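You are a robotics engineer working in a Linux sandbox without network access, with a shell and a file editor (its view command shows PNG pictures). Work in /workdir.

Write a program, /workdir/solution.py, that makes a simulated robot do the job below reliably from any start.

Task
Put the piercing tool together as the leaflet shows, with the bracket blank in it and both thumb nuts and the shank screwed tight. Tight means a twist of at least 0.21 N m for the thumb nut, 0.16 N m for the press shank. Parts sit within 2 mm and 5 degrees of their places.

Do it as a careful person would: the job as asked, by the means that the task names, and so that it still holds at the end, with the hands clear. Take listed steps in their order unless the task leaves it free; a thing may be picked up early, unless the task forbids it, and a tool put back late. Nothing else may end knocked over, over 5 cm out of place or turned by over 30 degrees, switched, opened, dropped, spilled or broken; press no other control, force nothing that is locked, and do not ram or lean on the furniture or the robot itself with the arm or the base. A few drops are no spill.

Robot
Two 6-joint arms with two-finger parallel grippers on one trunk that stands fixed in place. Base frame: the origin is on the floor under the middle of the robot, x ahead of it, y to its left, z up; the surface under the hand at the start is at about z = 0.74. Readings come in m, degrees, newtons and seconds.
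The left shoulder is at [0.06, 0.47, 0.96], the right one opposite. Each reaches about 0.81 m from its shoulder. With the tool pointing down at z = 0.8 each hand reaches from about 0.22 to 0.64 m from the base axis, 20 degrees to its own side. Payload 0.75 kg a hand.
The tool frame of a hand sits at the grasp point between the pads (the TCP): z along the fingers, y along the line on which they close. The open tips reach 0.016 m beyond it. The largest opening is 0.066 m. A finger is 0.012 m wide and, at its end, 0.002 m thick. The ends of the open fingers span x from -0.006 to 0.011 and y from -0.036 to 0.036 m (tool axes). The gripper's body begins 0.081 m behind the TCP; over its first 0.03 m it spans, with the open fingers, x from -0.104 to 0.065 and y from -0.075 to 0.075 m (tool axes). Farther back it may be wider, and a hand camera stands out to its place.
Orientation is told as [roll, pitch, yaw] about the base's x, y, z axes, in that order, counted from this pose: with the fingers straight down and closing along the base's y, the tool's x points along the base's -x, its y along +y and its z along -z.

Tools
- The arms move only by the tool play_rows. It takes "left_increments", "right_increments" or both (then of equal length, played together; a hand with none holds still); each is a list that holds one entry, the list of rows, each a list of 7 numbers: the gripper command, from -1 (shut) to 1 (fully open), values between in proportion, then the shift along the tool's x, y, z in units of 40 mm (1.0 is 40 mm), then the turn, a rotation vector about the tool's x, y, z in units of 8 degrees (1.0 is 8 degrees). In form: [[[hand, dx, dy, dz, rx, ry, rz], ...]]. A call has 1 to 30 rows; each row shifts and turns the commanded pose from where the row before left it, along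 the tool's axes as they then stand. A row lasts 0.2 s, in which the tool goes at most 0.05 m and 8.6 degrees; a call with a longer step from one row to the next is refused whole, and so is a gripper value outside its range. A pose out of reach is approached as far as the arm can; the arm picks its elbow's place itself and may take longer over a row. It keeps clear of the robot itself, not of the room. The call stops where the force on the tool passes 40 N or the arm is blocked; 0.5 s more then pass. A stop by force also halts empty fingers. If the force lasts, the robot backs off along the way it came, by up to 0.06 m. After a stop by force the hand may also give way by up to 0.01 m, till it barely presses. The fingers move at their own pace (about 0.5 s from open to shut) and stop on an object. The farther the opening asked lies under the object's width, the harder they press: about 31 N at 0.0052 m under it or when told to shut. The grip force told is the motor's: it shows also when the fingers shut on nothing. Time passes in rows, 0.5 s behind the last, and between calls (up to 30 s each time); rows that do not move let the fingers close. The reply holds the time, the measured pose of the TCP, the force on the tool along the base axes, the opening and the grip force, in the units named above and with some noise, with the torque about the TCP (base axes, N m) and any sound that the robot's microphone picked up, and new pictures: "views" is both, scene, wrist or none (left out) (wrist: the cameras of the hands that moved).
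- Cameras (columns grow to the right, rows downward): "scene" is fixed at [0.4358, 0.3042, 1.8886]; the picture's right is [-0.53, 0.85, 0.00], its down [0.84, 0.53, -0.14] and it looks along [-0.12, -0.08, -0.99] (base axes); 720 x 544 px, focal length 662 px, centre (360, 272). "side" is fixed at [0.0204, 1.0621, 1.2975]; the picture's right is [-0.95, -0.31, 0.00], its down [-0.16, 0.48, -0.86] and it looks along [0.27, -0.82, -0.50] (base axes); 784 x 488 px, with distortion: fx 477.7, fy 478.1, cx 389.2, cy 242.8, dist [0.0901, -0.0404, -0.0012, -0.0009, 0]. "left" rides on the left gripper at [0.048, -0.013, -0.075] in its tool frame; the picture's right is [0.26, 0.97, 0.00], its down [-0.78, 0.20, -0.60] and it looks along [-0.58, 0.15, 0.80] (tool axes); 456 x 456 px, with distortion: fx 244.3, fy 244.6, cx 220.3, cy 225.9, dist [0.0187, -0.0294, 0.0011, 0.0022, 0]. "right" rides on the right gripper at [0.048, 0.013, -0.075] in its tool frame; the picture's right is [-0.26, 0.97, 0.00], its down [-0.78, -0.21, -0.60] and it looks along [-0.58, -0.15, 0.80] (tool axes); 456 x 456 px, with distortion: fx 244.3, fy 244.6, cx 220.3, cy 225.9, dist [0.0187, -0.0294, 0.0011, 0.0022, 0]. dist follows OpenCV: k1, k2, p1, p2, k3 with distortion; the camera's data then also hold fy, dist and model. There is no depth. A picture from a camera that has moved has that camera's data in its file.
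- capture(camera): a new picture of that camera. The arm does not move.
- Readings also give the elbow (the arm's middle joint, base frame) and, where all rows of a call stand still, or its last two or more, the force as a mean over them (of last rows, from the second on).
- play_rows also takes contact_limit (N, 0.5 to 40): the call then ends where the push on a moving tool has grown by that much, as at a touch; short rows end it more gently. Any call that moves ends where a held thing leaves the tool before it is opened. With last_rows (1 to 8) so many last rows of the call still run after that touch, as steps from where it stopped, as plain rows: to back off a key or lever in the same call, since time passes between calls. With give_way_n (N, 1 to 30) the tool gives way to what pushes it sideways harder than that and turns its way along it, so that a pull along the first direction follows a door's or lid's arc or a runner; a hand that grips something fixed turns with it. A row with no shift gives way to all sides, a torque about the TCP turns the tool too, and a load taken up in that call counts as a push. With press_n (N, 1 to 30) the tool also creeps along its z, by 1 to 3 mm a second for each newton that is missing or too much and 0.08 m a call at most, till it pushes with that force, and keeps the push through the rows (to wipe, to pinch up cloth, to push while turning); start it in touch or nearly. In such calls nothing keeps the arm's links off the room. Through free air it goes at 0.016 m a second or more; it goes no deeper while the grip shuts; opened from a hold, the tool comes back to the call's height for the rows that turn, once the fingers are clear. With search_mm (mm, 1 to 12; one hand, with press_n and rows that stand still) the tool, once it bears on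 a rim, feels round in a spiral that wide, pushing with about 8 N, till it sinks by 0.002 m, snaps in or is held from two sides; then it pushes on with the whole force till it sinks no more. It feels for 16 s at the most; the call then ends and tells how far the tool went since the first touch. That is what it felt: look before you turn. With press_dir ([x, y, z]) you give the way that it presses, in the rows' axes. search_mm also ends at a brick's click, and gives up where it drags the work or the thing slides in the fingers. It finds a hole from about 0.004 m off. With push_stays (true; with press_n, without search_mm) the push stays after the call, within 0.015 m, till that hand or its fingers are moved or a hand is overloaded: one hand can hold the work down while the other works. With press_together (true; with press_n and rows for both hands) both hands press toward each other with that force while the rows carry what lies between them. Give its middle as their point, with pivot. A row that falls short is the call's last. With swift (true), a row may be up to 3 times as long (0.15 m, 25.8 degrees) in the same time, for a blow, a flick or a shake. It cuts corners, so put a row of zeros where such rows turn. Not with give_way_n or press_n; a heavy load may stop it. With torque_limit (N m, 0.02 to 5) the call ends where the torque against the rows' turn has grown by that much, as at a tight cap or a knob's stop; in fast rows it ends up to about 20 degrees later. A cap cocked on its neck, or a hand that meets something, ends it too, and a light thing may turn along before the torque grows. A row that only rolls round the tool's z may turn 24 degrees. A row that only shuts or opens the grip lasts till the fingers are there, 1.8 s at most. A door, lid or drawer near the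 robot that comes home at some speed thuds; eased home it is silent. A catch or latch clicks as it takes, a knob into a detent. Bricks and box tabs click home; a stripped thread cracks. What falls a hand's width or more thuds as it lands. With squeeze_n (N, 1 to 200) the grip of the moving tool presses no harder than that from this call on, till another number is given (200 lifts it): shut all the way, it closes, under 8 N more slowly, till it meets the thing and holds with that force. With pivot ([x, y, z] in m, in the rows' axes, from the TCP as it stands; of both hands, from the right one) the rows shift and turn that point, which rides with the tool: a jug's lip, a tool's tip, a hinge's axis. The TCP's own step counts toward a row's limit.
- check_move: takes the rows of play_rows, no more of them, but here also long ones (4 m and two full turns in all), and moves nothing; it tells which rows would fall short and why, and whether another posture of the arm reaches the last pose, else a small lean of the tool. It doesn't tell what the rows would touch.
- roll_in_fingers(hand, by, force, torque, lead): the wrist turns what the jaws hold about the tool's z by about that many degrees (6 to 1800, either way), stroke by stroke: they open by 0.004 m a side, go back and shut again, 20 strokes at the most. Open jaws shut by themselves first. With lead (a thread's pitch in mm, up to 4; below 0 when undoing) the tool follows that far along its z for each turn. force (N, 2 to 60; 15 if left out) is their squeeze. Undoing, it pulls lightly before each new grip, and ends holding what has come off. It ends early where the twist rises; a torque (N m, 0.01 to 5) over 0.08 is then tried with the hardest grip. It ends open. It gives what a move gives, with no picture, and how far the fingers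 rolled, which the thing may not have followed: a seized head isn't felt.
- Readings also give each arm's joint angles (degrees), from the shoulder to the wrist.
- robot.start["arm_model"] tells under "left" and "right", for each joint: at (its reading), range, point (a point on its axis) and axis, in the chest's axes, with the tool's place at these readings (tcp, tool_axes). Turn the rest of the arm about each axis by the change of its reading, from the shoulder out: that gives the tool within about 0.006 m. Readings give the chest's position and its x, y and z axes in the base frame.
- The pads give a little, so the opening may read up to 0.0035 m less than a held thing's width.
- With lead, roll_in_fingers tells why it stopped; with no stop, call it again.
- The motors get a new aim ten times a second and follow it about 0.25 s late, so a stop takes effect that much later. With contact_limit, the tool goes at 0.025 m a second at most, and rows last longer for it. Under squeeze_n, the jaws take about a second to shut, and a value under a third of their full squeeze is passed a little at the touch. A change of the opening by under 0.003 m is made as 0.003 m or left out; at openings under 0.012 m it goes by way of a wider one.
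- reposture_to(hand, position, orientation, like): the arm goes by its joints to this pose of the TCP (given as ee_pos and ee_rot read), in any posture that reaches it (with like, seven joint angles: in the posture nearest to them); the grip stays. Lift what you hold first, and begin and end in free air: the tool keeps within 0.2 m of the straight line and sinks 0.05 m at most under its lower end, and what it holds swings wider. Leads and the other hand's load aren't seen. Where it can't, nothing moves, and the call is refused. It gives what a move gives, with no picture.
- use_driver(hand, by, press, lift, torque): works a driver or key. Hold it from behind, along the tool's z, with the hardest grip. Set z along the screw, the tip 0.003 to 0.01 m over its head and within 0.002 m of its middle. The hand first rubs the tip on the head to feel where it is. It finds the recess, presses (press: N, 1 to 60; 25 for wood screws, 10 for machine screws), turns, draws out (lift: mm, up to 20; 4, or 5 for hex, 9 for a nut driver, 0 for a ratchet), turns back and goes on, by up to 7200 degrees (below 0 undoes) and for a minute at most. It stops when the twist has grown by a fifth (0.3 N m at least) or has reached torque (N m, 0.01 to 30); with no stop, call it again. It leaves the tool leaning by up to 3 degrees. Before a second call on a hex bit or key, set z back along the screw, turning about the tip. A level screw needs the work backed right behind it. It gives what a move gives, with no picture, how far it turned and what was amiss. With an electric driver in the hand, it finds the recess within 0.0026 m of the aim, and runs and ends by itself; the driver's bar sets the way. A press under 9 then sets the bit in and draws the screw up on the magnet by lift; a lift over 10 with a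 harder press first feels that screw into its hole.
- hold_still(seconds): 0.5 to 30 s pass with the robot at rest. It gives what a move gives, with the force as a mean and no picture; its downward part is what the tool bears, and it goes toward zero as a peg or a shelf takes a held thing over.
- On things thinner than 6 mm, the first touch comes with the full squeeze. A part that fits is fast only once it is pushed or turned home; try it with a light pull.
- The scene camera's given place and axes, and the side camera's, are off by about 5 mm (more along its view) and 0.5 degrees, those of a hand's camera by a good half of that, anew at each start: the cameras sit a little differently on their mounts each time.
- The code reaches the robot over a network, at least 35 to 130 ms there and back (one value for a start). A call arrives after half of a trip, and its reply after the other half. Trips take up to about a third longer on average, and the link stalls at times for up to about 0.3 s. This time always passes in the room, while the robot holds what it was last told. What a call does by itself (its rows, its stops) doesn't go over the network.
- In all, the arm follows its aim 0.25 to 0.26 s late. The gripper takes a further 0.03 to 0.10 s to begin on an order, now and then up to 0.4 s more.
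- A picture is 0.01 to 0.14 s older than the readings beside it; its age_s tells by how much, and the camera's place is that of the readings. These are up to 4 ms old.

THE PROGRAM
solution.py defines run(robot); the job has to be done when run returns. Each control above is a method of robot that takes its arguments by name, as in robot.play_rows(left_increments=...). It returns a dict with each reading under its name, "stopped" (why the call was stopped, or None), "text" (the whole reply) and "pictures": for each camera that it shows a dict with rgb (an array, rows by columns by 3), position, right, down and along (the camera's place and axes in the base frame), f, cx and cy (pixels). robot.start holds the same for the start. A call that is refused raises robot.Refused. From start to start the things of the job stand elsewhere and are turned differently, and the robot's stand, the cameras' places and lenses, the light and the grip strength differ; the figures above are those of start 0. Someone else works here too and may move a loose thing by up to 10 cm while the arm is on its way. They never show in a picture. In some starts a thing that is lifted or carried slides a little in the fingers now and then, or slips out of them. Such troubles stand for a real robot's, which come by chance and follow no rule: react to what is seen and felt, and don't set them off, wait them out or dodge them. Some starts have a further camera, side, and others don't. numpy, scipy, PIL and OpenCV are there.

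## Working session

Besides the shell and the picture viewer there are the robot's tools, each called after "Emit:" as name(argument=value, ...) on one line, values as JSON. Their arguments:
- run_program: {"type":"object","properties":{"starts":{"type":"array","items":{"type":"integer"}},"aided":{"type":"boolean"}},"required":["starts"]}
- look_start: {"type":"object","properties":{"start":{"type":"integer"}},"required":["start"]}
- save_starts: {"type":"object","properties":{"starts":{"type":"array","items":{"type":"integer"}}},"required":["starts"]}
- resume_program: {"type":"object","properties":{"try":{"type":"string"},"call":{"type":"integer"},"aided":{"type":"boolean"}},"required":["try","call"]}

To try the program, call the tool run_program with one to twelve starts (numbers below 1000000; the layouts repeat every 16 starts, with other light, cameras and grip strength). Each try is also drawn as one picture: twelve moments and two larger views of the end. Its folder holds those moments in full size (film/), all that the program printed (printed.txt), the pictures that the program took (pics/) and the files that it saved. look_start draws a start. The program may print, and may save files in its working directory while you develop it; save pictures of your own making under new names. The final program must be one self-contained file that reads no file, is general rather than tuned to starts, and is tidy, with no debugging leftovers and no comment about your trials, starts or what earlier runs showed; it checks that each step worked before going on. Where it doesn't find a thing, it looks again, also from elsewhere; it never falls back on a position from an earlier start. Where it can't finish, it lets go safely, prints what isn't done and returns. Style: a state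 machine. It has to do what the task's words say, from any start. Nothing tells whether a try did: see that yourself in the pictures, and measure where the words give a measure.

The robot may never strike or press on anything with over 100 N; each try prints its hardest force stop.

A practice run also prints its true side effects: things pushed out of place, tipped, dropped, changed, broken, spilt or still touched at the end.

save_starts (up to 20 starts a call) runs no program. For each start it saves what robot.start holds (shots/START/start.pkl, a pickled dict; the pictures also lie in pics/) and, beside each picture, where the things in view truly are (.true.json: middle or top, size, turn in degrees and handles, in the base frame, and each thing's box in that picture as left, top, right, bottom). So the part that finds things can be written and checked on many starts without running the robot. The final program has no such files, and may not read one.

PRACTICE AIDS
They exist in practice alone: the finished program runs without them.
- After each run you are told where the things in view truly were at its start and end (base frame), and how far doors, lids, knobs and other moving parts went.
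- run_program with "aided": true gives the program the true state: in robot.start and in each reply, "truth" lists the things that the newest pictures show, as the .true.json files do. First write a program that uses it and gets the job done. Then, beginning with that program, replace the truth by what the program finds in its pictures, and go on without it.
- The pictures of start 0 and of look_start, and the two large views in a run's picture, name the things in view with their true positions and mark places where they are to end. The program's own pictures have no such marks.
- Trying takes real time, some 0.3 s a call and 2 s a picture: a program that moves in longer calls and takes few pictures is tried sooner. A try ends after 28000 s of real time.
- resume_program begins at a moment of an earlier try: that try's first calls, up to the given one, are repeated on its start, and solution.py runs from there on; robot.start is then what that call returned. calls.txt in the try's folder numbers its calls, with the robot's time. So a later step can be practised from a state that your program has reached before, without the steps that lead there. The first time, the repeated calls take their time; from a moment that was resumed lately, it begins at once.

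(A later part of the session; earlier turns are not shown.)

```bash
cd /workdir && cat src/s25_parts.py src/s27_kinds.py
```

```text
# ------------------------------------------------------------------ the things of the job (mm)

POST_X, PUNCH_X = 84.0, 41.2


def base_shape():
    shape = Shape(3).box(-109.4, 109.4, -44.5, 44.5, 1, 18)
    for end in (1, -1):
        x = end * POST_X
        shape.cone(18, 5.9, 97.5, 5.9, x, rims=(False, False)).cone(97.5, 5.9, 100.7, 3.95, x, rims=(False, False))
        shape.cone(100.7, 3.95, 113.2, 3.95, x, rims=(False, False)).cone(113.2, 3.95, 115.2, 2.95, x, rims=(False, True))
        shape.circle(end * PUNCH_X, 0, 18, 3.8)
        shape.box(end * 109.4, end * 131.7, -11.8, 11.8, 1, 6.1).cone(6.1, 4.3, 8.9, 4.3, end * 122, rims=(False, True))
        shape.prism(rectangle(end * 64.9, end * 70, -14, 14, 18), rectangle(end * 66.6, end * 70, -14, 14, 24.5))
        for side in (1, -1):
            shape.prism(rectangle(end * 34, end * 58, side * 23.0, side * 30.1, 18),
                        rectangle(end * 34, end * 58, side * 24.8, side * 30.1, 24.5))
    return shape


def die_plate_shape():
    shape = Shape(2).box(-63.8, 63.8, -21.7, 21.7, 0, 10).box(-31.2, 31.2, -9, 9, 10, 28.1)
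    shape.prism(rectangle(-31.2, 31.2, -9, 9, 28.1), rectangle(-29.3, 29.3, -9, 9, 32))
    for end in (1, -1):
        shape.circle(end * PUNCH_X, 0, 10, 8.65)
        for side in (1, -1):
            shape.prism(rectangle(end * 16.9, end * 27.9, side * 6.4, side * 9, 32),
                        rectangle(end * 16.9, end * 27.9, side * 7.9, side * 9, 37))
    return shape


def blank_shape():
    def sheet(corners, thickness):
        shape.solid(np.vstack([corners, np.array(corners) - thickness]))

    shape = Shape(1.5)
    strip, tab = rectangle(-32.7, 32.7, -5.76, 5.76, 20), rectangle(3.8, 11.8, 5.76, 10.6, 20)
    sheet(strip, [0, 0, 0.8])
    sheet(tab, [0, 0, 0.8])
    sheet([(x, 10.6, z) for x in (3.8, 11.8) for z in (11, 20)], [0, 0.8, 0])
    shape.loop(strip).line(tab[2], tab[3])
    for x in (3.8, 11.8):
        shape.line((x, 5.76, 20), (x, 10.6, 20)).line((x, 10.6, 20), (x, 10.6, 11))
    for end in (1, -1):
        sheet([(end * 32.9, y, z) for y in (-5.76, 5.76) for z in (0, 20)], [end * 0.8, 0, 0])
        sheet(rectangle(end * 33, end * 44, -7.5, 7.5, 0.8), [0, 0, 0.8])
        sheet(rectangle(end * 42.5, end * 52, -16, 16, 0.8), [0, 0, 0.8])
        for side in (1, -1):
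            ear = np.array([(52.7, 8), (52.7, 14.45), (50.7, 16.45), (44, 16.45), (42, 14.45), (42, 9)]) * [end, side]
            for a, b in zip(ear, ear[1:]):
                shape.line((*a, 0.8), (*b, 0.8))
            shape.line((end * 32.7, side * 5.76, 20), (end * 33.1, side * 5.76, 0.8))
            shape.line((end * 35, side * 7.7, 0.8), (end * 40, side * 7.7, 0.8))
            shape.circle(end * 47.45, side * 11.5, 0.8, 1.83)
    return shape


def plate_shape(height, holes):
    shape = Shape(3).box(-100, 100, -20, 20, 0, height)
    for x, radius in holes:
        shape.circle(x, 0, height, radius).circle(-x, 0, height, radius)
    return shape


def tube_shape(height, radius, bore):
    return Shape(1.2).cone(0, radius, height, radius).circle(0, 0, height, bore)


def punch_shape():
    """A little slimmer than it is: its polished flanks mirror what lies around it."""
    shape = Shape(1, shading=0.3).cone(0, 2.1, 5, 2.1, rims=(True, False)).cone(5, 2.1, 9, 3.5, rims=(False, False))
    return shape.cone(9, 3.5, 38, 3.5, rims=(False, False)).cone(38, 6.2, 47.5, 6.2)


def shank_shape():
    shape = Shape(1.5).cone(0, 13, 26, 13).cone(26, 10.1, 34, 10.1, rims=(False, False))
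    return shape.cone(34, 13, 42.4, 13, rims=(True, False)).cone(42.4, 13, 44, 11.4, rims=(False, True))


def leaflet_shape():
    board = np.array([(-210, -72, 1), (210, -72, 1), (210, 45, 287), (-210, 45, 287)], float)
    return Shape(8).loop(board).solid(np.vstack([board, board + [0, 4, 0]])).solid(
        [(x, y, z) for x in (-200, 200) for y, z in ((-66, 0), (72, 0), (10, 190))])


def finger_shape(opening):
    """Both fingers in the tool's frame."""
    shape = Shape(2)
    for side in (1, -1):
        y = opening / MM / 2
        tip = rectangle(-1.9, 8.4, side * y, side * (y + 0.1), 16.5)
        knuckle = rectangle(-20, 18, side * (y + 4.9), side * (y + 25.3), -35)
        for a, b in zip(tip, knuckle):
            shape.line(a, b)
        shape.line(tip[0], tip[1]).solid(np.vstack([tip, knuckle]))
        for x in (-10, 8.6):
            shape.line((1.9, side * (y + 1.7), -1.4), (x, side * (y + 4.9), -35))
        shape.solid(np.vstack([knuckle, rectangle(-26, 18, side * (y + 4), side * (y + 30), -70)]))
    return shape


class Rest:
    """A way of resting on the table: the thing's pose there, and the turn after which it looks the same."""

    def __init__(self, period, R=None, shift=(0, 0, 0)):
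        self.period = period * DEG
        self.pose = pose(R, np.array(shift) * MM)

    def at(self, x, y, yaw):
        return pose(rot_z(yaw), (x, y, TABLE)) @ self.pose

    def place_of(self, T):
        spot = T @ inverse(self.pose)
        return spot[0, 3], spot[1, 3], np.arctan2(spot[1, 0], spot[0, 0])


def lying(height, radius, period=360):
    return Rest(period, rot_y(90 * DEG), (-height / 2, 0, radius))


PAD_MIDDLE, PAD_HALF_WIDTH, TIPS = 3.25 * MM, 5.15 * MM, 16.5 * MM


class Grip:
    """How a part is held, in its own frame: across y, so deep past the middle, the fingers nowhere below lowest."""

    def __init__(self, width, middle, depth, lowest, x=0.0, on_axis=False):
        self.width, self.depth, self.lowest = width * MM, depth * MM, lowest * MM
        self.to_take, self.to_let_go = (width + 9) * MM, max(width + 5, 23) * MM
        self.middle = np.array([x, 0.0, middle]) * MM
        self.pad = np.array([0 if on_axis else PAD_MIDDLE, 0, TIPS - self.depth])

    def tool(self, lean):
        """The tool's pose on the part when it leans so far about the line on which the fingers close."""
        R = rot_y(lean) @ TOOL_DOWN
        T = pose(R, self.middle - R @ self.pad)
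        tips = carry(T, [(PAD_MIDDLE + side * PAD_HALF_WIDTH, 0, TIPS) for side in (1, -1)])
        return raised(T, max(0.0, self.lowest - tips[:, 2].min()))


class Kind:
    """A kind of thing; least_share of its outline has to be seen, and its shape is right to within rough (mm)."""

    def __init__(self, name, shape, colour, rests, grip=None, weight=0.0, least_share=0.5, rough=0.15):
        self.name, self.shape, self.colour, self.rests, self.grip = name, shape, colour, rests, grip
        self.weight, self.least_share = weight, least_share
        self.roughness = spread_of(rough, min(2.0, 0.5 * rough * MM / shape.radius / DEG))
        self.period = rests[0].period
        self.round = self.period == 0


LEAFLET = Kind("leaflet", leaflet_shape(), "steel", [Rest(360)], rough=5)
BASE = Kind("base", base_shape(), "steel", [Rest(180)], rough=0.2)
BLOCK = Kind("wooden block", Shape(2).box(-45, 45, -20, 20, 0, 28).circle(24, 0, 28, 4.25).circle(-24, 0, 28, 4.25),
             "orange", [Rest(180)], least_share=0.4, rough=0.6)
DIE_PLATE = Kind("die plate", die_plate_shape(), "steel", [Rest(180)], Grip(18, 22, 7, 13), weight=7, rough=0.25)
BUSH = Kind("die bush", tube_shape(14, 8, 2.5), "steel", [Rest(0), lying(14, 8, 180)], Grip(16, 10, 3, 7))
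BLANK = Kind("bracket blank", blank_shape(), "steel", [Rest(360)], Grip(11.5, 19.6, 3.6, 16, x=-5), rough=0.2)
SPACER = Kind("brass spacer", tube_shape(20, 11, 6.5), "brass", [Rest(0), lying(20, 11, 180)], Grip(22, 15, 4, 10))
SPRING = Kind("die spring", tube_shape(38, 11.5, 6.5), "red", [Rest(0), lying(38, 11.5, 180)], Grip(23, 28, 7, 18),
              least_share=0.45, rough=0.3)
PUNCH_PLATE = Kind("punch plate", plate_shape(10, [(POST_X, 6.5), (PUNCH_X, 4.45)]), "steel", [Rest(180)],
                   Grip(40, 5.5, 4, 1.5), weight=6, rough=0.25)
PUNCH = Kind("piercing punch", punch_shape(), "steel", [Rest(0), Rest(360, rot_y(84 * DEG), (-24, 0, 2.7))],
             Grip(14, 43, 3, 37), least_share=0.33, rough=0.4)
TOP_PLATE = Kind("top plate", plate_shape(15, [(POST_X, 6.2)]).cone(15, 3.9, 25.3, 3.9, rims=(False, True)), "steel",
                 [Rest(180)], Grip(40, 8, 6, 2), weight=3.5, rough=0.25)
NUT = Kind("thumb nut", tube_shape(15, 14.7, 4.1), "brass", [Rest(0)], Grip(29.4, 9, 6, 3, on_axis=True), least_share=0.45)
SHANK = Kind("press shank", shank_shape(), "steel", [Rest(0), lying(44, 13)], Grip(26, 20, 8, 8, on_axis=True), weight=1.6)
KINDS = [LEAFLET, BASE, BLOCK, DIE_PLATE, BUSH, BLANK, SPACER, SPRING, PUNCH_PLATE, PUNCH, TOP_PLATE, NUT, SHANK]
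TWINS = {PUNCH_PLATE: TOP_PLATE, TOP_PLATE: PUNCH_PLATE}


class Step:
    """A part's seat on a host that is there already (mm).

    Its guide takes it entry over the seat; it is let go drop over the seat, or screwed down to the torque.
    """

    def __init__(self, kind, host, x, z, entry, drop=0.0, torque=None):
        self.kind, self.host, self.torque = kind, host, torque
        self.seat = pose(p=np.array([x, 0, z]) * MM)
        self.entry, self.drop = entry * MM, drop * MM
        self.name = kind.name + ("" if x == 0 else " on the right" if x > 0 else " on the left")


def pair(kind, host, x, z, **options):
    return [Step(kind, host, end * x, z, **options) for end in (1, -1)]


STEPS = [Step(DIE_PLATE, BASE, 0, 18, entry=6.5),
         *pair(BUSH, DIE_PLATE, PUNCH_X, 0, entry=10, drop=4.5),
         Step(BLANK, DIE_PLATE, 0, 14, entry=18, drop=3.5),
         *pair(SPACER, BASE, POST_X, 18, entry=97.2),
         *pair(SPRING, BASE, POST_X, 38, entry=77.2),
         Step(PUNCH_PLATE, BASE, 0, 76, entry=39.2),
         *pair(PUNCH, PUNCH_PLATE, PUNCH_X, -28, entry=38, drop=2.5),
         Step(TOP_PLATE, BASE, 0, 86, entry=29.2),
         *pair(NUT, BASE, POST_X, 101, entry=14.2, torque=0.21),
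         Step(SHANK, TOP_PLATE, 0, 15, entry=10.3, torque=0.16)]
```

```bash
cd /workdir && cat src/s30_picture.py src/s35_fit.py src/s40_kinematics.py src/s42_body.py src/s44_belief.py
```

```text
# ------------------------------------------------------------------ pictures

class Picture:
    """One picture with its lens; points are given in the camera's own frame."""

    def __init__(self, data):
        self.rgb = np.asarray(data["rgb"], np.float32)
        self.height, self.width = self.rgb.shape[:2]
        self.focal = np.array([data["f"], data.get("fy", data["f"])], float)
        self.centre = np.array([data["cx"], data["cy"]], float) - 0.5
        self.dist = np.array(data.get("dist", np.zeros(5)), float)
        self.told_pose = pose(Rotation.from_matrix(
            np.array([data["right"], data["down"], data["along"]], float).T).as_matrix(), data["position"])
        red, green, blue = np.log(cv2.GaussianBlur(self.rgb, (0, 0), 0.9) + 25).transpose(2, 0, 1)
        self.tones = np.dstack([cv2.GaussianBlur(0.4 * self.rgb.sum(2), (0, 0), 0.6),
                                130 * (red - blue), 65 * (2 * green - red - blue)])
        self._ridges = {}

    def project(self, points):
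        flat = points[..., :2] / np.maximum(points[..., 2:], 1e-3)
        flat = np.clip(flat, -1.6, 1.6)
        x, y = flat[..., 0], flat[..., 1]
        k1, k2, p1, p2, k3 = self.dist
        rr = x * x + y * y
        near = np.minimum(rr, 2.0)
        k = 1 + near * (k1 + near * (k2 + near * k3))
        bent = np.stack([x * k + 2 * p1 * x * y + p2 * (rr + 2 * x * x),
                         y * k + p1 * (rr + 2 * y * y) + 2 * p2 * x * y], -1)
        return bent * self.focal + self.centre

    def covers(self, pixels, border=2):
        u, v = pixels[..., 0], pixels[..., 1]
        return (u > border) & (v > border) & (u < self.width - 1 - border) & (v < self.height - 1 - border)

    @staticmethod
    def sample(image, pixels):
        """The image's values at a 2-D array of pixels."""
        return cv2.remap(image, pixels.astype(np.float32), None, cv2.INTER_LINEAR, borderMode=cv2.BORDER_REPLICATE)

    def ridges(self, shading):
        """For eight directions of the normal: how surely an edge passes each pixel or close by."""
        if shading not in self._ridges:
            tones = self.tones * np.array([shading, 1, 1], np.float32)
            gx, gy = cv2.Sobel(tones, -1, 1, 0) / 8, cv2.Sobel(tones, -1, 0, 1) / 8
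            xx, xy, yy = (gx * gx).sum(2), (gx * gy).sum(2), (gy * gy).sum(2)
            slope, angle = np.sqrt(xx + yy), 0.5 * np.arctan2(2 * xy, xx - yy)
            pixels = np.dstack(np.meshgrid(np.arange(self.width), np.arange(self.height)))
            across = np.dstack([np.cos(angle), np.sin(angle)])
            crest = (slope >= self.sample(slope, pixels + across)) & (slope >= self.sample(slope, pixels - across))
            ridge, maps = crest * sureness(slope), []
            for k in range(8):
                thin = (ridge * np.cos(angle - k * np.pi / 8) ** 8).astype(np.float32)
                near = cv2.dilate(thin, None)
                maps.append(np.maximum(thin, np.maximum(0.75 * near, 0.3 * cv2.dilate(near, None))))
            self._ridges[shading] = np.array(maps)
        return self._ridges[shading]

    def nearest_edges(self, pixels, normals, reach, shading):
        """For each pixel the offset along its normal to the likeliest edge, and how sure that edge is."""
        offsets = np.arange(-reach - 1, reach + 1.01, 0.5)
        line = pixels[:, None] + offsets[:, None] * normals[:, None]
        along = normals[:, None, ::-1] * [-1, 1]
        profile = sum(self.sample(self.tones, line + k * along) for k in (-1, 0, 1)) * [shading / 3, 1 / 3, 1 / 3]
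        slope, offsets = np.linalg.norm(profile[:, 2:] - profile[:, :-2], axis=2), offsets[1:-1]
        crest = (slope[:, 1:-1] > slope[:, :-2]) & (slope[:, 1:-1] >= slope[:, 2:])
        merit = crest * np.sqrt(slope[:, 1:-1]) * np.exp(-(offsets[1:-1] / reach) ** 2)
        best, rows = merit.argmax(1) + 1, np.arange(len(pixels))
        before, peak, after = slope[rows, best - 1], slope[rows, best], slope[rows, best + 1]
        between_samples = np.clip(0.25 * (before - after) / np.minimum(before - 2 * peak + after, -1e-6), -0.25, 0.25)
        return offsets[best] + between_samples, (merit.max(1) > 0) * sureness(peak)


def sureness(slope):
    """From 0 for a slope that grain or wood could make to 1 for a clear edge."""
    return np.clip((slope - 2.0) / 6.0, 0, 1)


# ------------------------------------------------------------------ fitting a shape's edges to a picture

class Outline:
    """The edges that a shape at the pose T (camera's frame) should show, with their motion in the picture."""

    def __init__(self, picture, shape, T, hidden):
        self.picture, self.shape = picture, shape
        eye = inverse(T)[:3, 3]
        points, tangents = shape.edges(eye)
        seen = carry(T, points)
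        keep = np.nonzero((seen[:, 2] > 15 * MM) & picture.covers(picture.project(seen), 4))[0]
        keep = keep[~shape.hides(points[keep], eye)]
        keep = keep[~hidden(seen[keep])]
        self.points, self.tangents = points[keep], tangents[keep]
        self.move_to(T)
        self.in_view = self.spans.sum() >= 20

    def move_to(self, T):
        self.pose = T
        seen = carry(T, self.points)
        self.pixels = self.picture.project(seen)
        slopes = np.stack([self.picture.project(seen + 1e-5 * axis) - self.pixels for axis in np.eye(3)], 2) / 1e-5
        run = np.einsum("nij,nj->ni", slopes, self.tangents @ T[:3, :3].T) * self.shape.spacing * MM
        self.spans = np.linalg.norm(run, axis=1) + 1e-9
        self.normals = run[:, ::-1] * [-1, 1] / self.spans[:, None]
        self.motion = np.concatenate([slopes, np.cross((seen - T[:3, 3])[:, None], slopes)], 2)
        self.across = np.einsum("ni,nij->nj", self.normals, self.motion)

    def likely_steps(self, root, count):
        """The best distinct steps of a grid over the spread root @ root.T, and whether that grid was coarse."""
        picks = np.searchsorted(np.cumsum(self.spans), (np.arange(110) + 0.5) / 110 * self.spans.sum())
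        _, sizes, ways = np.linalg.svd(self.across[picks] @ root / np.sqrt(len(picks)), full_matrices=False)
        stride = 0.9
        while np.prod(2 * np.floor(3.2 * sizes / stride) + 1) > 40000:
            stride *= 1.1
        reach = np.floor(3.2 * sizes / stride)
        grid = np.stack(np.meshgrid(*[np.arange(-n, n + 1) for n in reach]), -1).reshape(-1, 6)
        steps = grid * stride / np.maximum(sizes, 1e-9)
        inside = (steps ** 2).sum(1) < 3.6 ** 2
        grid, steps = grid[inside], steps[inside] @ ways
        shifts = (steps.astype(np.float32) @ (self.motion[picks] @ root).reshape(-1, 6).T.astype(np.float32))
        spots = (shifts + (self.pixels[picks].ravel() + 0.5).astype(np.float32)).astype(np.int32)
        turn = np.round(np.arctan2(self.normals[picks, 1], self.normals[picks, 0]) / (np.pi / 8)).astype(int) % 8
        merit = self.picture.ridges(self.shape.shading)[
            turn, spots[:, 1::2].clip(0, self.picture.height - 1), spots[:, ::2].clip(0, self.picture.width - 1)].mean(1)
        merit -= 0.005 * (steps ** 2).sum(1)
        best = []
        while len(best) < count and merit.max() > max(0.05, 0.75 * (best[0][0] if best else 0)):
            k = merit.argmax()
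            best.append((merit[k], steps[k]))
            merit[((grid - grid[k]) ** 2).sum(1) * stride ** 2 < 4] = -1
        return [step for _, step in best] or [np.zeros(6)], stride > 1.3

    def settle(self, expected, root, reaches):
        """Moves the pose onto the picture's edges; sets share, the part of the outline that was found."""
        for reach in reaches:
            offsets, sure = self.picture.nearest_edges(self.pixels, self.normals, reach, self.shape.shading)
            weights = sure * np.minimum(self.spans / 4, 1) / 0.35 ** 2 / (1 + (offsets / (0.4 * reach)) ** 2) ** 2
            self.information = self.across.T @ (self.across * weights[:, None])
            self.pull = self.across.T @ (weights * offsets) + self.information @ between(expected, self.pose)
            self.deviation = np.linalg.solve(np.eye(6) + root.T @ self.information @ root, root.T @ self.pull)
            self.found = sure * np.exp(-0.5 * (offsets / 0.8) ** 2)
            self.move_to(nudged(expected, root @ self.deviation))
        self.share = float(self.found @ self.spans / self.spans.sum())
        self.merit = self.share - 0.004 * self.deviation @ self.deviation
        return self


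def fit_outline(picture, shape, expected, spread, hidden):
    """The outline that fits best near the expected pose, or None where too little of it is in view."""
    values, vectors = np.linalg.eigh(spread)
    root = vectors * np.sqrt(np.maximum(values, 0))

    def settled(T, reaches):
        outline = Outline(picture, shape, T, hidden)
        return outline.settle(expected, root, reaches) if outline.in_view else None

    centre, best = Outline(picture, shape, expected, hidden), None
    for scale in (1.0, 0.3):
        if not centre.in_view:
            break
        steps, coarse = centre.likely_steps(scale * root, 4)
        rivals = [settled(nudged(centre.pose, scale * root @ step), (3, 2, 2, 1.5)) for step in steps] + [best]
        centre = best = max(filter(None, rivals), key=lambda outline: outline.merit, default=None)
        if best is None or not coarse:
            break
    return best and settled(best.pose, (2, 1.5, 1.5))


# ------------------------------------------------------------------ kinematics

SIDES = ("left", "right")
SHOULDER = {"left": np.array([0.06, 0.47, 0.96]), "right": np.array([0.06, -0.47, 0.96])}
UPPER_ARM, FOREARM, HAND = np.array([0.06, 0.0, 0.3]), 0.3, 0.1997
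ELBOW_STRAIGHT = np.arctan2(UPPER_ARM[0], UPPER_ARM[2])
LOWEST_JOINTS = np.array([-120, -70, 20, -130, 15, -168]) * DEG
HIGHEST_JOINTS = np.array([120, 68.5, 160, 130, 122, 168]) * DEG


def chain(side, q):
    """The tool's pose at the joints q, with a point on each joint's axis and the axes."""
    waist = rot_z(q[0])
    upper = waist @ rot_y(q[1])
    fore = upper @ rot_y(q[2])
    rolled = fore @ rot_z(q[3])
    R = rolled @ rot_y(q[4]) @ rot_z(q[5])
    shoulder = SHOULDER[side]
    elbow = shoulder + upper @ UPPER_ARM
    wrist = elbow + FOREARM * fore[:, 2]
    return (pose(R, wrist + HAND * R[:, 2]), np.array([shoulder, shoulder, elbow, wrist, wrist, wrist]),
            np.array([UP, waist[:, 1], waist[:, 1], fore[:, 2], rolled[:, 1], R[:, 2]]))


def tool_at(side, q):
    return chain(side, q)[0]


def jacobian(side, q):
    T, points, axes = chain(side, q)
    return np.vstack([np.cross(axes, T[:3, 3] - points).T, axes.T])


def joints_for(side, T):
    """The joints for tool poses (..., 4, 4); beyond reach the elbow comes out straight."""
    R = T[..., :3, :3]
    wrist = T[..., :3, 3] - HAND * R[..., 2] - SHOULDER[side]
    upper = length(UPPER_ARM)
    bend = np.arccos(np.clip(((wrist ** 2).sum(-1) - upper ** 2 - FOREARM ** 2) / (2 * upper * FOREARM), -1, 1))
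    waist = np.arctan2(wrist[..., 1], wrist[..., 0])
    shoulder = (np.arctan2(np.hypot(wrist[..., 0], wrist[..., 1]), wrist[..., 2]) - ELBOW_STRAIGHT
                - np.arctan2(FOREARM * np.sin(bend), upper + FOREARM * np.cos(bend)))
    elbow = bend + ELBOW_STRAIGHT
    cw, sw, cp, sp = np.cos(waist), np.sin(waist), np.cos(shoulder + elbow), np.sin(shoulder + elbow)
    fore = np.stack([np.stack([cw * cp, sw * cp, -sp], -1), np.stack([-sw, cw, 0 * cw], -1),
                     np.stack([cw * sp, sw * sp, cp], -1)], -2)
    M = fore @ R
    return np.stack([waist, shoulder, elbow, np.arctan2(M[..., 1, 2], M[..., 0, 2]),
                     np.arccos(np.clip(M[..., 2, 2], -1, 1)), np.arctan2(M[..., 2, 1], -M[..., 2, 0])], -1)


def strain(q):
    """What a posture costs: little in the middle of the joints' ranges, infinity beyond them."""
    room = np.minimum(q - LOWEST_JOINTS, HIGHEST_JOINTS - q)
    comfort = np.array([10, 8, 20, 70, 25, 25]) * DEG
    return np.where(room.min(-1) < 0, np.inf, (np.clip(1 - room / comfort, 0, 1) ** 2).sum(-1))


def gravity_load(side, q):
    """The torques (N m) that the arm's own weight puts on its joints."""
    T, points, axes = chain(side, q)
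    shoulder, elbow, wrist = points[1:4]
    masses = ((0.79, shoulder + 0.75 * (elbow - shoulder), 2), (0.32, elbow + 0.35 * (wrist - elbow), 3),
              (0.41, elbow + 0.84 * (wrist - elbow), 4), (0.12, wrist + 0.047 * T[:3, 2], 5),
              (0.6, wrist + 0.095 * T[:3, 2] - 0.015 * T[:3, 0], 6))
    load = np.zeros(6)
    for mass, centre, carried_by in masses:
        arms = centre - points[:carried_by]
        load[:carried_by] += 9.81 * mass * (axes[:carried_by, 1] * arms[:, 0] - axes[:carried_by, 0] * arms[:, 1])
    return load


# ------------------------------------------------------------------ the robot's own body (mm)

TRUNK = Shape(50).box(-330, 168, -640, 640, 775, 835)
HAND_BODY = Shape(50).box(-104, 65, -75, 75, -111, -81).box(-130, 45, -45, 45, -215, -111)


def arm_shape(side, q):
    """Rough solids round the links of an arm, in the base frame."""
    T, points, _ = chain(side, q)
    shape, cube = Shape(), 45 * (np.indices((2, 2, 2)).reshape(3, -1).T * 2 - 1)
    for a, b in ((points[0] - 0.1 * UP, points[0]), points[1:3], points[2:4]):
        shape.solid(np.vstack([a / MM + cube, b / MM + cube]))
    for corners, _ in HAND_BODY.solids + finger_shape(WIDEST).solids:
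        shape.solid(carry(T, corners) / MM)
    return shape


# ------------------------------------------------------------------ what is believed about poses

class Belief:
    """A Kalman filter over the arms' errors, the cameras' mounts and the things' poses."""

    def __init__(self):
        self.members = []
        self.spread = np.zeros((0, 0))

    def _slot(self, member):
        start = sum(other.size for other in self.members[:self.members.index(member)])
        return slice(start, start + member.size)

    def add(self, member, spread):
        self.members.append(member)
        self.spread = linalg.block_diag(self.spread, spread)

    def remove(self, member):
        slot = self._slot(member)
        self.spread = np.delete(np.delete(self.spread, slot, 0), slot, 1)
        self.members.remove(member)

    def rows_of(self, member):
        return np.eye(member.size, len(self.spread), self._slot(member).start)

    def redefine(self, member, rows, noise):
        """From now on the member's error is what rows make of all errors, with some noise."""
        slot, shared = self._slot(member), rows @ self.spread
        self.spread[slot], self.spread[:, slot] = shared, shared.T
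        self.spread[slot, slot] = shared @ rows.T + noise

    def update(self, rows, information, pull):
        shared = self.spread @ rows.T
        gain = shared @ np.linalg.inv(np.eye(len(rows)) + information @ rows @ shared)
        self.spread -= gain @ information @ shared.T
        self.spread = (self.spread + self.spread.T) / 2
        step = gain @ pull
        for member in self.members:
            member.correct(step[self._slot(member)])


class Room:
    """The robot's base frame."""

    def __init__(self, belief):
        self.belief, self.pose = belief, np.eye(4)

    def rows(self):
        return np.zeros((6, len(self.belief.spread)))


class Frame:
    """A pose that is fixed to a parent; rows() tells how it depends on the belief's errors."""
    size = 6

    def __init__(self, parent, local, spread):
        self.belief, self.parent, self.local = parent.belief, parent, local
        self.belief.add(self, spread)

    @property
    def pose(self):
        return self.parent.pose @ self.local

    def rows(self):
        R = self.parent.pose[:3, :3]
        return lever(R @ self.local[:3, 3]) @ self.parent.rows() + axes_change(R) @ self.belief.rows_of(self)

    def correct(self, step):
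        self.local = nudged(self.local, step)

    def seen_from(self, other):
        T, C = self.pose, other.pose
        return inverse(C) @ T, axes_change(C[:3, :3].T) @ (self.rows() - lever(T[:3, 3] - C[:3, 3]) @ other.rows())

    def attach(self, parent):
        """Keeps its pose and goes with another parent from now on."""
        local, rows = self.seen_from(parent)
        self.belief.redefine(self, rows, 0)
        self.parent, self.local = parent, local

    def put(self, parent, local, spread):
        self.belief.redefine(self, 0 * self.belief.rows_of(self), spread)
        self.parent, self.local = parent, local

    def loosen(self, spread):
        self.belief.redefine(self, self.belief.rows_of(self), spread)
```

```bash
cd /workdir && cat src/s45_arm.py src/s47_hand.py src/s50_table.py
```

```text
# ------------------------------------------------------------------ driving an arm

WIDEST = 66 * MM
ROW_SHIFT, ROW_TURN, ROWS_PER_CALL = 40 * MM, 8 * DEG, 30
SAG = np.array([0, 0.16, 0.14, 0.5, 0.5, 0]) * DEG  # for each N m of load
PLAY, PLAY_UNDER_LOAD = np.array([[0.27, 0.22, 0.2, 0, 0, 0], [0, 0.07, 0.09, 0, 0, 0]]) * DEG
LEARNING = np.array([0.7, 0.7, 0.7, 0.35, 0.35, 0.35])
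UNMOVED = np.array([0.04, 0.04, 0.05, 0, 0, 0]) * DEG


class Arm:
    """Moves one arm, in the terms of its own readings, and makes up for the sag and the play of its joints.

    A joint follows its aim only once that leads it by the joint's play. What the joints are off beyond that is
    learnt as bias. The commanded pose is kept count of, since rows only tell how it is to change.
    """

    def __init__(self, robot, side):
        self.robot, self.side = robot, side
        self.grip, self.payload = 1.0, 0.0
        self.bias, self.heading = np.zeros(6), np.zeros(6)
        self.note(robot.start)
        self.aim, self.aim_known = self.joints, False

    def note(self, reply):
        side = self.side
        mirror = -1 if side == "left" else 1
        q = np.radians(reply[side + "_joint angles"])[[0, 1, 3, 4, 5, 6]] * [mirror, 1, 1, mirror, 1, mirror]
        told = pose(Rotation.from_euler("xyz", reply[side + "_ee_rot"], degrees=True).as_matrix() @ TOOL_DOWN,
                    reply[side + "_ee_pos"])
        weights = np.array([8, 8, 8, 1, 1, 1])
        J = jacobian(side, q) * weights[:, None]
        self.joints = q + np.linalg.solve(J.T @ J + np.eye(6), J.T @ (weights * between(tool_at(side, q), told)))
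        self.opening = reply[side + "_opening"]
        self.force = np.array(reply[side + "_contact_force"], float)
        self.reply = reply

    def _aim_for(self, q, heading):
        load = gravity_load(self.side, q) - 1.3 * self.payload * jacobian(self.side, q)[2]
        return q - SAG * load - self.bias + heading * (PLAY + PLAY_UNDER_LOAD * np.abs(load))

    def softness(self):
        """How far the tool stays over its aim for each newton that holds it up."""
        return 1.3 * SAG @ jacobian(self.side, self.joints)[2] ** 2

    def guess_aim(self):
        """For after a call that has moved the commanded pose by itself."""
        self.aim, self.aim_known = self._aim_for(self.joints, 0), False

    def reset_aim(self):
        """Commands the present aim outright; for free air."""
        T = tool_at(self.side, self.aim)
        self.note(self.robot.reposture_to(
            hand=self.side, position=T[:3, 3].tolist(), like=self.reply[self.side + "_joint angles"],
            orientation=Rotation.from_matrix(T[:3, :3] @ TOOL_DOWN).as_euler("xyz", degrees=True).tolist()))
        self.bias, self.aim_known = np.zeros(6), True

    def _timed(self, path, pace):
        """One point of path for each row: at most pace apart, and closer at both ends."""
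        path = np.vstack([self.joints, path])
        poses = [tool_at(self.side, q) for q in path]
        steps = np.array([between(A, B) for A, B in zip(poses, poses[1:])])
        spans = np.max([np.linalg.norm(steps[:, :3], axis=1), np.linalg.norm(steps[:, 3:], axis=1) * pace / (7.5 * DEG),
                        np.abs(np.diff(path, axis=0)).max(1) * pace / (9 * DEG)], 0)
        along = np.concatenate([[0], np.cumsum(spans + 1e-9)])
        for count in range(1, 400):
            sizes = np.minimum(np.minimum(np.arange(count) + 1, count - np.arange(count)) * 12 * MM, pace)
            if sizes.sum() >= along[-1]:
                break
        marks = np.cumsum(sizes) * along[-1] / sizes.sum()
        return np.stack([np.interp(marks, along, joint) for joint in path.T], 1)

    def _rows_along(self, path):
        """For each row: the row, the aim that it leads to and the joints that are then due."""
        rows, last, due, self.heading = [], self.aim, self.joints, np.zeros(6)
        for q in path:
            moves = np.abs(q - due) >= UNMOVED
            self.heading = np.where(moves, np.sign(q - due), self.heading)
            due = np.where(moves, q, due)
            aim = self._aim_for(due, self.heading)
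            step = between(tool_at(self.side, last), tool_at(self.side, aim))
            count = int(max(length(step[:3]) / (1.2 * ROW_SHIFT), length(step[3:]) / (1.05 * ROW_TURN))) + 1
            aims = np.linspace(last, aim, count + 1)
            for start, end in zip(aims, aims[1:]):
                A = tool_at(self.side, start)
                step = between(A, tool_at(self.side, end))
                row = np.concatenate([[self.grip], step[:3] @ A[:3, :3] / ROW_SHIFT, step[3:] @ A[:3, :3] / ROW_TURN])
                rows.append((row.tolist(), end, due))
            last = aim
        return rows

    def play(self, rows, **options):
        self.note(self.robot.play_rows(**{self.side + "_increments": [rows]}, **options))
        return self.reply["stopped"]

    def follow(self, path, pace=36 * MM, **options):
        """Passes along the joints of path; returns why it was stopped, or None."""
        plan = self._rows_along(self._timed(path, pace))
        for first in range(0, len(plan), ROWS_PER_CALL):
            rows, aims, dues = zip(*plan[first:first + ROWS_PER_CALL])
            stopped = self.play(list(rows), **options)
            if stopped or "out of reach" in self.reply["text"] or np.abs(self.joints - dues[-1]).max() > 8 * DEG:
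                self.guess_aim()
                return stopped or "the " + self.side + " arm fell short"
            self.aim = aims[-1]
        self.bias = self.bias + LEARNING * (self.joints - dues[-1])
        return None

    def set_opening(self, opening, **options):
        self.grip = float(np.clip(2 * opening / WIDEST - 1, -1, 1))
        self.rest(**options)

    def rest(self, rows=1, **options):
        return self.play([[self.grip] + [0.0] * 6] * rows, **options)

    def capture(self):
        """A picture from the hand's camera, taken once the arm has come to rest."""
        for _ in range(4):
            before = tool_at(self.side, self.joints)
            self.rest(views="wrist")
            if length(between(before, tool_at(self.side, self.joints))[:3]) < 1.5 * MM:
                break
        return Picture(self.reply["pictures"][self.side])


# ------------------------------------------------------------------ where a hand truly is

JOINT_ERRORS = np.array([0.8, 1.2, 2.0, 2.0, 3.0, 2.5]) * DEG
JOINT_GIVE = np.array([0.0, 0.1, 0.15, 0.5, 0.5, 0.0]) * DEG  # for each N m
DRIFT, DRIFT_RANGE = spread_of(0.8, 0.25), 0.08


class Hand(Arm):
    """An arm with its errors: an offset and some give in each joint, and a drift that changes along the way."""
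    size = 18

    def __init__(self, robot, side, belief):
        self.belief, self.errors = belief, np.zeros(18)
        self.read_pose = None
        belief.add(self, linalg.block_diag(np.diag(JOINT_ERRORS ** 2), np.diag(JOINT_GIVE ** 2), DRIFT))
        super().__init__(robot, side)
        mount = inverse(self.read_pose) @ Picture(robot.start["pictures"][side]).told_pose
        self.camera = Frame(self, mount, spread_of(2.5, 0.3))
        self.held = None

    def note(self, reply):
        super().note(reply)
        before, self.read_pose = self.read_pose, tool_at(self.side, self.joints)
        if before is not None:
            step = between(before, self.read_pose)
            self.forget_drift(length(step[:3]) + 0.1 * length(step[3:]))

    def forget_drift(self, way):
        kept = np.concatenate([np.ones(12), np.full(6, np.exp(-way / DRIFT_RANGE))])
        self.belief.redefine(self, kept[:, None] * self.belief.rows_of(self),
                             linalg.block_diag(np.zeros((12, 12)), (1 - kept[-1] ** 2) * DRIFT))
        self.correct((kept - 1) * self.errors)

    def correct(self, step):
        self.errors = self.errors + step
        self.__dict__.pop("pose", None)

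    def joint_errors(self, q):
        return self.errors[:6] + self.errors[6:12] * gravity_load(self.side, q)

    @property
    def true_joints(self):
        return self.joints + self.joint_errors(self.joints)

    def pose(self):
        return nudged(tool_at(self.side, self.true_joints), self.errors[12:])

    def rows(self):
        J = jacobian(self.side, self.true_joints)
        return np.hstack([J, J * gravity_load(self.side, self.joints), np.eye(6)]) @ self.belief.rows_of(self)

    @property
    def business_end(self):
        """The point of the tool's frame that meets things first: the foot of what it holds, or the fingertips."""
        return self.held.local[:3, 3] if self.held else np.array([PAD_MIDDLE, 0, TIPS])

    def hold(self, thing):
        self.held, self.payload = thing, thing.kind.weight if thing else 0.0

    def reading_at(self, T):
        """The joints' readings at which the tool truly is at T."""
        q = joints_for(self.side, nudged(T, -self.errors[12:]))
        return q - self.joint_errors(q)

    def line_to(self, T, point):
        """The readings along the straight way of the tool to T, where the point of its frame has to be right."""
        step = between(self.pose, T)
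        if length(step[:3]) < 14 * MM and length(step[3:]) < 4 * DEG:
            return [self._short_step(step, point)]
        count = int(length(step[:3]) / (8 * MM) + length(step[3:]) / (3 * DEG)) + 1
        return [self.reading_at(nudged(self.pose, step * (k + 1) / count)) for k in range(count)]

    def _short_step(self, step, point):
        """Leaves a big joint at rest, above all one that would have to turn back, where a slight lean makes up for it."""
        scale = lever(self.pose[:3, :3] @ point) / np.array([[0.2 * MM] * 2 + [0.9 * MM] + [0.5 * DEG] * 2 + [0.2 * DEG]]).T
        J, wanted, rivals = scale @ jacobian(self.side, self.true_joints), scale @ step, []
        for used in np.ndindex(2, 2, 2):
            used = np.array(used + (1, 1, 1))
            change = used * np.linalg.solve((J * used).T @ (J * used) + np.eye(6) / (20 * DEG) ** 2, (J * used).T @ wanted)
            cost = length(J @ change - wanted) ** 2 + 0.4 * used.sum() + 1.5 * (change * self.heading < 0)[:3].sum()
            rivals.append((cost, self.joints + change))
        return min(rivals, key=lambda rival: rival[0])[1]


# ------------------------------------------------------------------ finding things on the table

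CELL = 2 * MM
MAP_CORNER, MAP_SIZE = np.array([-0.1, -0.9]), (560, 950)  # rows run along x, columns along y
MAP_POINTS = np.dstack([*np.meshgrid(*[c + CELL * np.arange(n) for c, n in zip(MAP_CORNER, MAP_SIZE)], indexing="ij"),
                        np.full(MAP_SIZE, TABLE)]).astype(np.float32)


def disc(radius):
    size = 2 * int(round(radius / CELL)) + 1
    return cv2.getStructuringElement(cv2.MORPH_ELLIPSE, (size, size))


def fill_hull(image, cells, value=1):
    """Fills the convex hull of (row, column) points, given with fractions."""
    hull = cv2.convexHull(np.round(np.clip(cells[:, ::-1], -8000, 8000) * 16).astype(np.int32))
    cv2.fillConvexPoly(image, hull, value, cv2.LINE_8, 4)


def ramp(values, low, high):
    return np.clip((values - low) / (high - low), 0, 1).astype(np.float32)


class Find:
    """A kind of thing that may rest at a place, with how well its silhouette explains what is seen there."""

    def __init__(self, kind, rest, place, gain, likeness):
        self.kind, self.rest, self.place, self.gain, self.likeness = kind, rest, place, gain, likeness
        self.pose = rest.at(*place)


class TableView:
    """A picture laid out on the table's plane, with a measure of what is not bare wood."""

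    def __init__(self, picture, camera, screens):
        self.eye = camera[:3, 3]
        seen = carry(inverse(camera), MAP_POINTS)
        pixels = picture.project(seen)
        sharp = (np.linalg.norm(seen, axis=2) * np.sqrt(np.linalg.norm(seen, axis=2) / (self.eye[2] - TABLE))
                 < 3.4 * MM * picture.focal[0])
        self.known = picture.covers(pixels) & (seen[..., 2] > 0.02) & sharp
        for shape, T, margin in screens:
            self.known &= ~self.silhouette(shape, T, margin)
        self.in_sight = self.known.copy()
        logs = np.log(picture.sample(cv2.GaussianBlur(picture.rgb, (0, 0), 0.8), pixels) + 8)
        warmth, greenness = logs[..., 0] - logs[..., 2], 2 * logs[..., 1] - logs[..., 0] - logs[..., 2]
        x, y = MAP_POINTS[..., 0], MAP_POINTS[..., 1]
        middle = self.known & (x > 0.2) & (x < 0.75) & (y > -0.4) & (y < 0.7)
        if middle.sum() < 500:
            middle = np.ones(MAP_SIZE, bool)
        wood = middle & (warmth > np.percentile(warmth[middle], 80) - 0.15)
        warmth, greenness = warmth - np.median(warmth[wood]), greenness - np.median(greenness[wood])
        self.wood = self._largest_areas(self.known & (np.abs(warmth) < 0.12) & (np.abs(greenness) < 0.09))
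        top = np.zeros(MAP_SIZE, np.uint8)
        if self.wood.any():
            fill_hull(top, np.argwhere(self.wood & ~ndimage.binary_erosion(self.wood)))
        self.top = top > 0
        self.known &= cv2.erode(top, disc(4 * MM)) > 0
        light, weight = logs.mean(2), self.wood.astype(np.float32)
        near = [cv2.blur(m, (17, 17)) + 0.01 * cv2.blur(m, (81, 81)) for m in (light * weight, weight)]
        self.light = light - near[0] / np.maximum(near[1], 1e-6)
        glare = ramp(logs[..., 0], np.log(235), np.log(255))
        brass, red = ramp(greenness + 0.12 * glare, 0.09, 0.22), ramp(-greenness, 0.25, 0.5)
        self.matter = np.max([ramp(-warmth, 0.07, 0.27), ramp(-self.light, 0.35, 0.7), ramp(self.light, 0.2, 0.45), brass, red], 0)
        self.colours = {"brass": brass, "red": red, "steel": np.clip(self.matter - brass - red, 0, 1),
                        "orange": ramp(warmth, 0.05, 0.12) * (1 - brass) * (1 - red)}

    @staticmethod
    def _largest_areas(mask):
        _, labels, stats, _ = cv2.connectedComponentsWithStats(cv2.morphologyEx(mask.astype(np.uint8), cv2.MORPH_OPEN, disc(4 * MM)))
        return (labels > 0) & (stats[labels, cv2.CC_STAT_AREA] * CELL ** 2 > 0.004)

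    def _cast(self, shape, T):
        """For each solid, the cells on which its corners fall as seen from the eye."""
        for corners, _ in shape.solids:
            points = carry(T, corners)
            stretch = (self.eye[2] - TABLE) / np.maximum(self.eye[2] - points[:, 2:], 4 * MM)
            yield (self.eye[:2] + (points[:, :2] - self.eye[:2]) * stretch - MAP_CORNER) / CELL

    def silhouette(self, shape, T, margin=0.0):
        mask = np.zeros(MAP_SIZE, np.uint8)
        for cells in self._cast(shape, T):
            fill_hull(mask, cells)
        return (cv2.dilate(mask, disc(margin)) if margin else mask) > 0

    def _template(self, shape, T):
        """The softened silhouette with a border, and the cell at which it begins."""
        solids = list(self._cast(shape, T))
        cells = np.vstack(solids)
        low = np.maximum(np.floor(cells.min(0)).astype(int) - 5, -200)
        size = np.minimum(np.ceil(cells.max(0)).astype(int) + 6, np.array(MAP_SIZE) + 200) - low
        fine = 3 if size.max() < 150 else 1
        mask = np.zeros(np.maximum(size, 1) * fine, np.float32)
        for cells in solids:
            fill_hull(mask, (cells - low + 0.5) * fine - 0.5)
        mask = cv2.resize(mask, None, fx=1 / fine, fy=1 / fine, interpolation=cv2.INTER_AREA)
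        return cv2.GaussianBlur(mask, (0, 0), 0.6), low

    @staticmethod
    def _window(image, low, size):
        return cv2.warpAffine(image, np.array([[1.0, 0, -low[1]], [0, 1.0, -low[0]]]), (int(size[1]), int(size[0])),
                              flags=cv2.INTER_NEAREST)

    def match(self, kind, rest, place, reach, yaws, free):
        """The best place for kind within reach of place, judged on the free cells; None if nothing there is like it."""
        weight = free.astype(np.float32)
        matter = (self.colours["orange"] if kind.colour == "orange" else self.matter) * weight
        least_seen, slack, best = 0.12 if kind is LEAFLET else 0.62, np.ceil(np.ones(2) * reach / CELL).astype(int), None
        for yaw in yaws:
            template, low = self._template(kind.shape, rest.at(place[0], place[1], yaw))
            window = low - slack, np.array(template.shape) + 2 * slack
            overlap = cv2.matchTemplate(self._window(matter, *window), template, cv2.TM_CCORR)
            energy = np.maximum(cv2.matchTemplate(self._window(weight, *window), template ** 2, cv2.TM_CCORR), 1e-3)
            seen = energy / max((template ** 2).sum(), 1e-3)
            gain = np.where(seen > least_seen, overlap ** 2 / energy * (1 if kind is LEAFLET else np.sqrt(seen)), 0)
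            step = np.array(np.unravel_index(gain.argmax(), gain.shape))
            if gain.max() > (best[0] if best else 0):
                best = gain.max(), yaw, step - slack, template, low, overlap[tuple(step)], energy[tuple(step)]
        if best is None:
            return None
        gain, yaw, step, template, low, overlap, energy = best
        around = self._window(matter, low + step, template.shape) * cv2.dilate((template > 0.5).astype(np.uint8), disc(8 * MM))
        likeness = overlap / np.sqrt(energy * (around ** 2).sum() + 1e-6)
        share, brass = ((self._window(self.colours[name] * weight, low + step, template.shape) * template).sum() / overlap
                        for name in (kind.colour, "brass"))
        if overlap < (0.4 if energy < 250 else 0.6) * energy or likeness < 0.72:
            return None
        if share < (0.2 if kind.colour == "brass" else 0.4) or (kind.colour == "steel" and kind is not LEAFLET and brass > 0.15):
            return None
        usual = rest is kind.rests[kind in (PUNCH, SHANK)]
        return Find(kind, rest, (*(np.array(place[:2]) + step * CELL), yaw), gain * (1 if usual else 0.8), likeness)

    def match_all_ways(self, kind, rest, place, reach, free):
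        stride = np.clip(4 * MM / kind.shape.radius, 4 * DEG, 12 * DEG)
        yaws = np.arange(-125, -54, 5) * DEG if kind is LEAFLET else np.arange(0, rest.period + 1e-6, stride)
        find = self.match(kind, rest, place, reach, yaws, free)
        for _ in range(2):
            if find:
                yaws = find.place[2] + (np.linspace(-1, 1, 7) * stride if rest.period else np.zeros(1))
                find = self.match(kind, rest, find.place, 0.15 * kind.shape.radius + 4 * MM, yaws, free)
        return find

    def search(self, kinds, free):
        """What rests on the free cells: of the kinds, those that explain the patches there best."""
        finds, free, tried = [], free.copy(), {}
        for _ in range(3):
            rivals = []
            for colour in sorted({kind.colour for kind in kinds}):
                patches = cv2.morphologyEx(((self.colours[colour] > 0.4) & free).astype(np.uint8), cv2.MORPH_CLOSE, disc(2 * MM))
                for column, row, columns, rows, area in cv2.connectedComponentsWithStats(patches)[2][1:]:
                    key = colour, column, row, columns, rows, area
                    if area >= 14 and key not in tried:
                        tried[key] = self._explain([k for k in kinds if k.colour == colour], key, free)
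                        rivals += tried[key]
            for find in sorted(rivals, key=lambda rival: -rival.gain):
                cells = self.silhouette(find.kind.shape, find.pose)
                if find.kind is LEAFLET:
                    fits = all(other.kind is not LEAFLET for other in finds)
                else:
                    fits = (free & cells).sum() > 0.7 * (self.known & cells).sum() and (
                        find.kind.shape.radius > 40 * MM or self.shows(find.kind.shape, find.pose))
                if fits:
                    finds.append(find)
                    free &= ~self.silhouette(find.kind.shape, find.pose, 12 * MM if find.kind is LEAFLET else 4 * MM)
        return finds

    def _explain(self, kinds, patch, free):
        _, column, row, columns, rows, area = patch
        middle = MAP_CORNER + CELL * np.array([row + rows / 2, column + columns / 2])
        finds = []
        for kind in kinds:
            for rest in kind.rests[kind is PUNCH:]:
                height = carry(rest.pose, kind.shape.middle)[2] * (kind is not LEAFLET)
                place = middle + (self.eye[:2] - middle) * min(height / (self.eye[2] - TABLE), 0.8)
                size = self._template(kind.shape, rest.at(*place, -90 * DEG))[0].sum()
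                if (0.1 if kind is LEAFLET else 0.3) * size < area < 14 * size:
                    reach = CELL * np.array([rows, columns]) / 2 + 0.25 * kind.shape.radius
                    finds.append(self.match_all_ways(kind, rest, place, reach, free))
        return [find for find in finds if find]

    def shows(self, shape, T):
        """Whether a thing there would be in plain view, with the table round it."""
        cells = self.silhouette(shape, T, 6 * MM)
        return (cells & self.known).sum() > 0.85 * cells.sum()

    def bare(self, shape, T, reach):
        """Whether nothing within reach of there fills such a thing's silhouette."""
        template, low = self._template(shape, T)
        slack = int(reach / CELL)
        matter = np.maximum(self.matter, self.colours["orange"])
        window = self._window(np.where(self.known, matter, np.float32(0.5)), low - slack, np.array(template.shape) + 2 * slack)
        return cv2.matchTemplate(window, template, cv2.TM_CCORR).max() < 0.3 * (template ** 2).sum()

    def lightness(self, shape, T):
        cells = self.silhouette(shape, T) & self.known
        return float(np.median(self.light[cells])) if cells.any() else 0.0
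```

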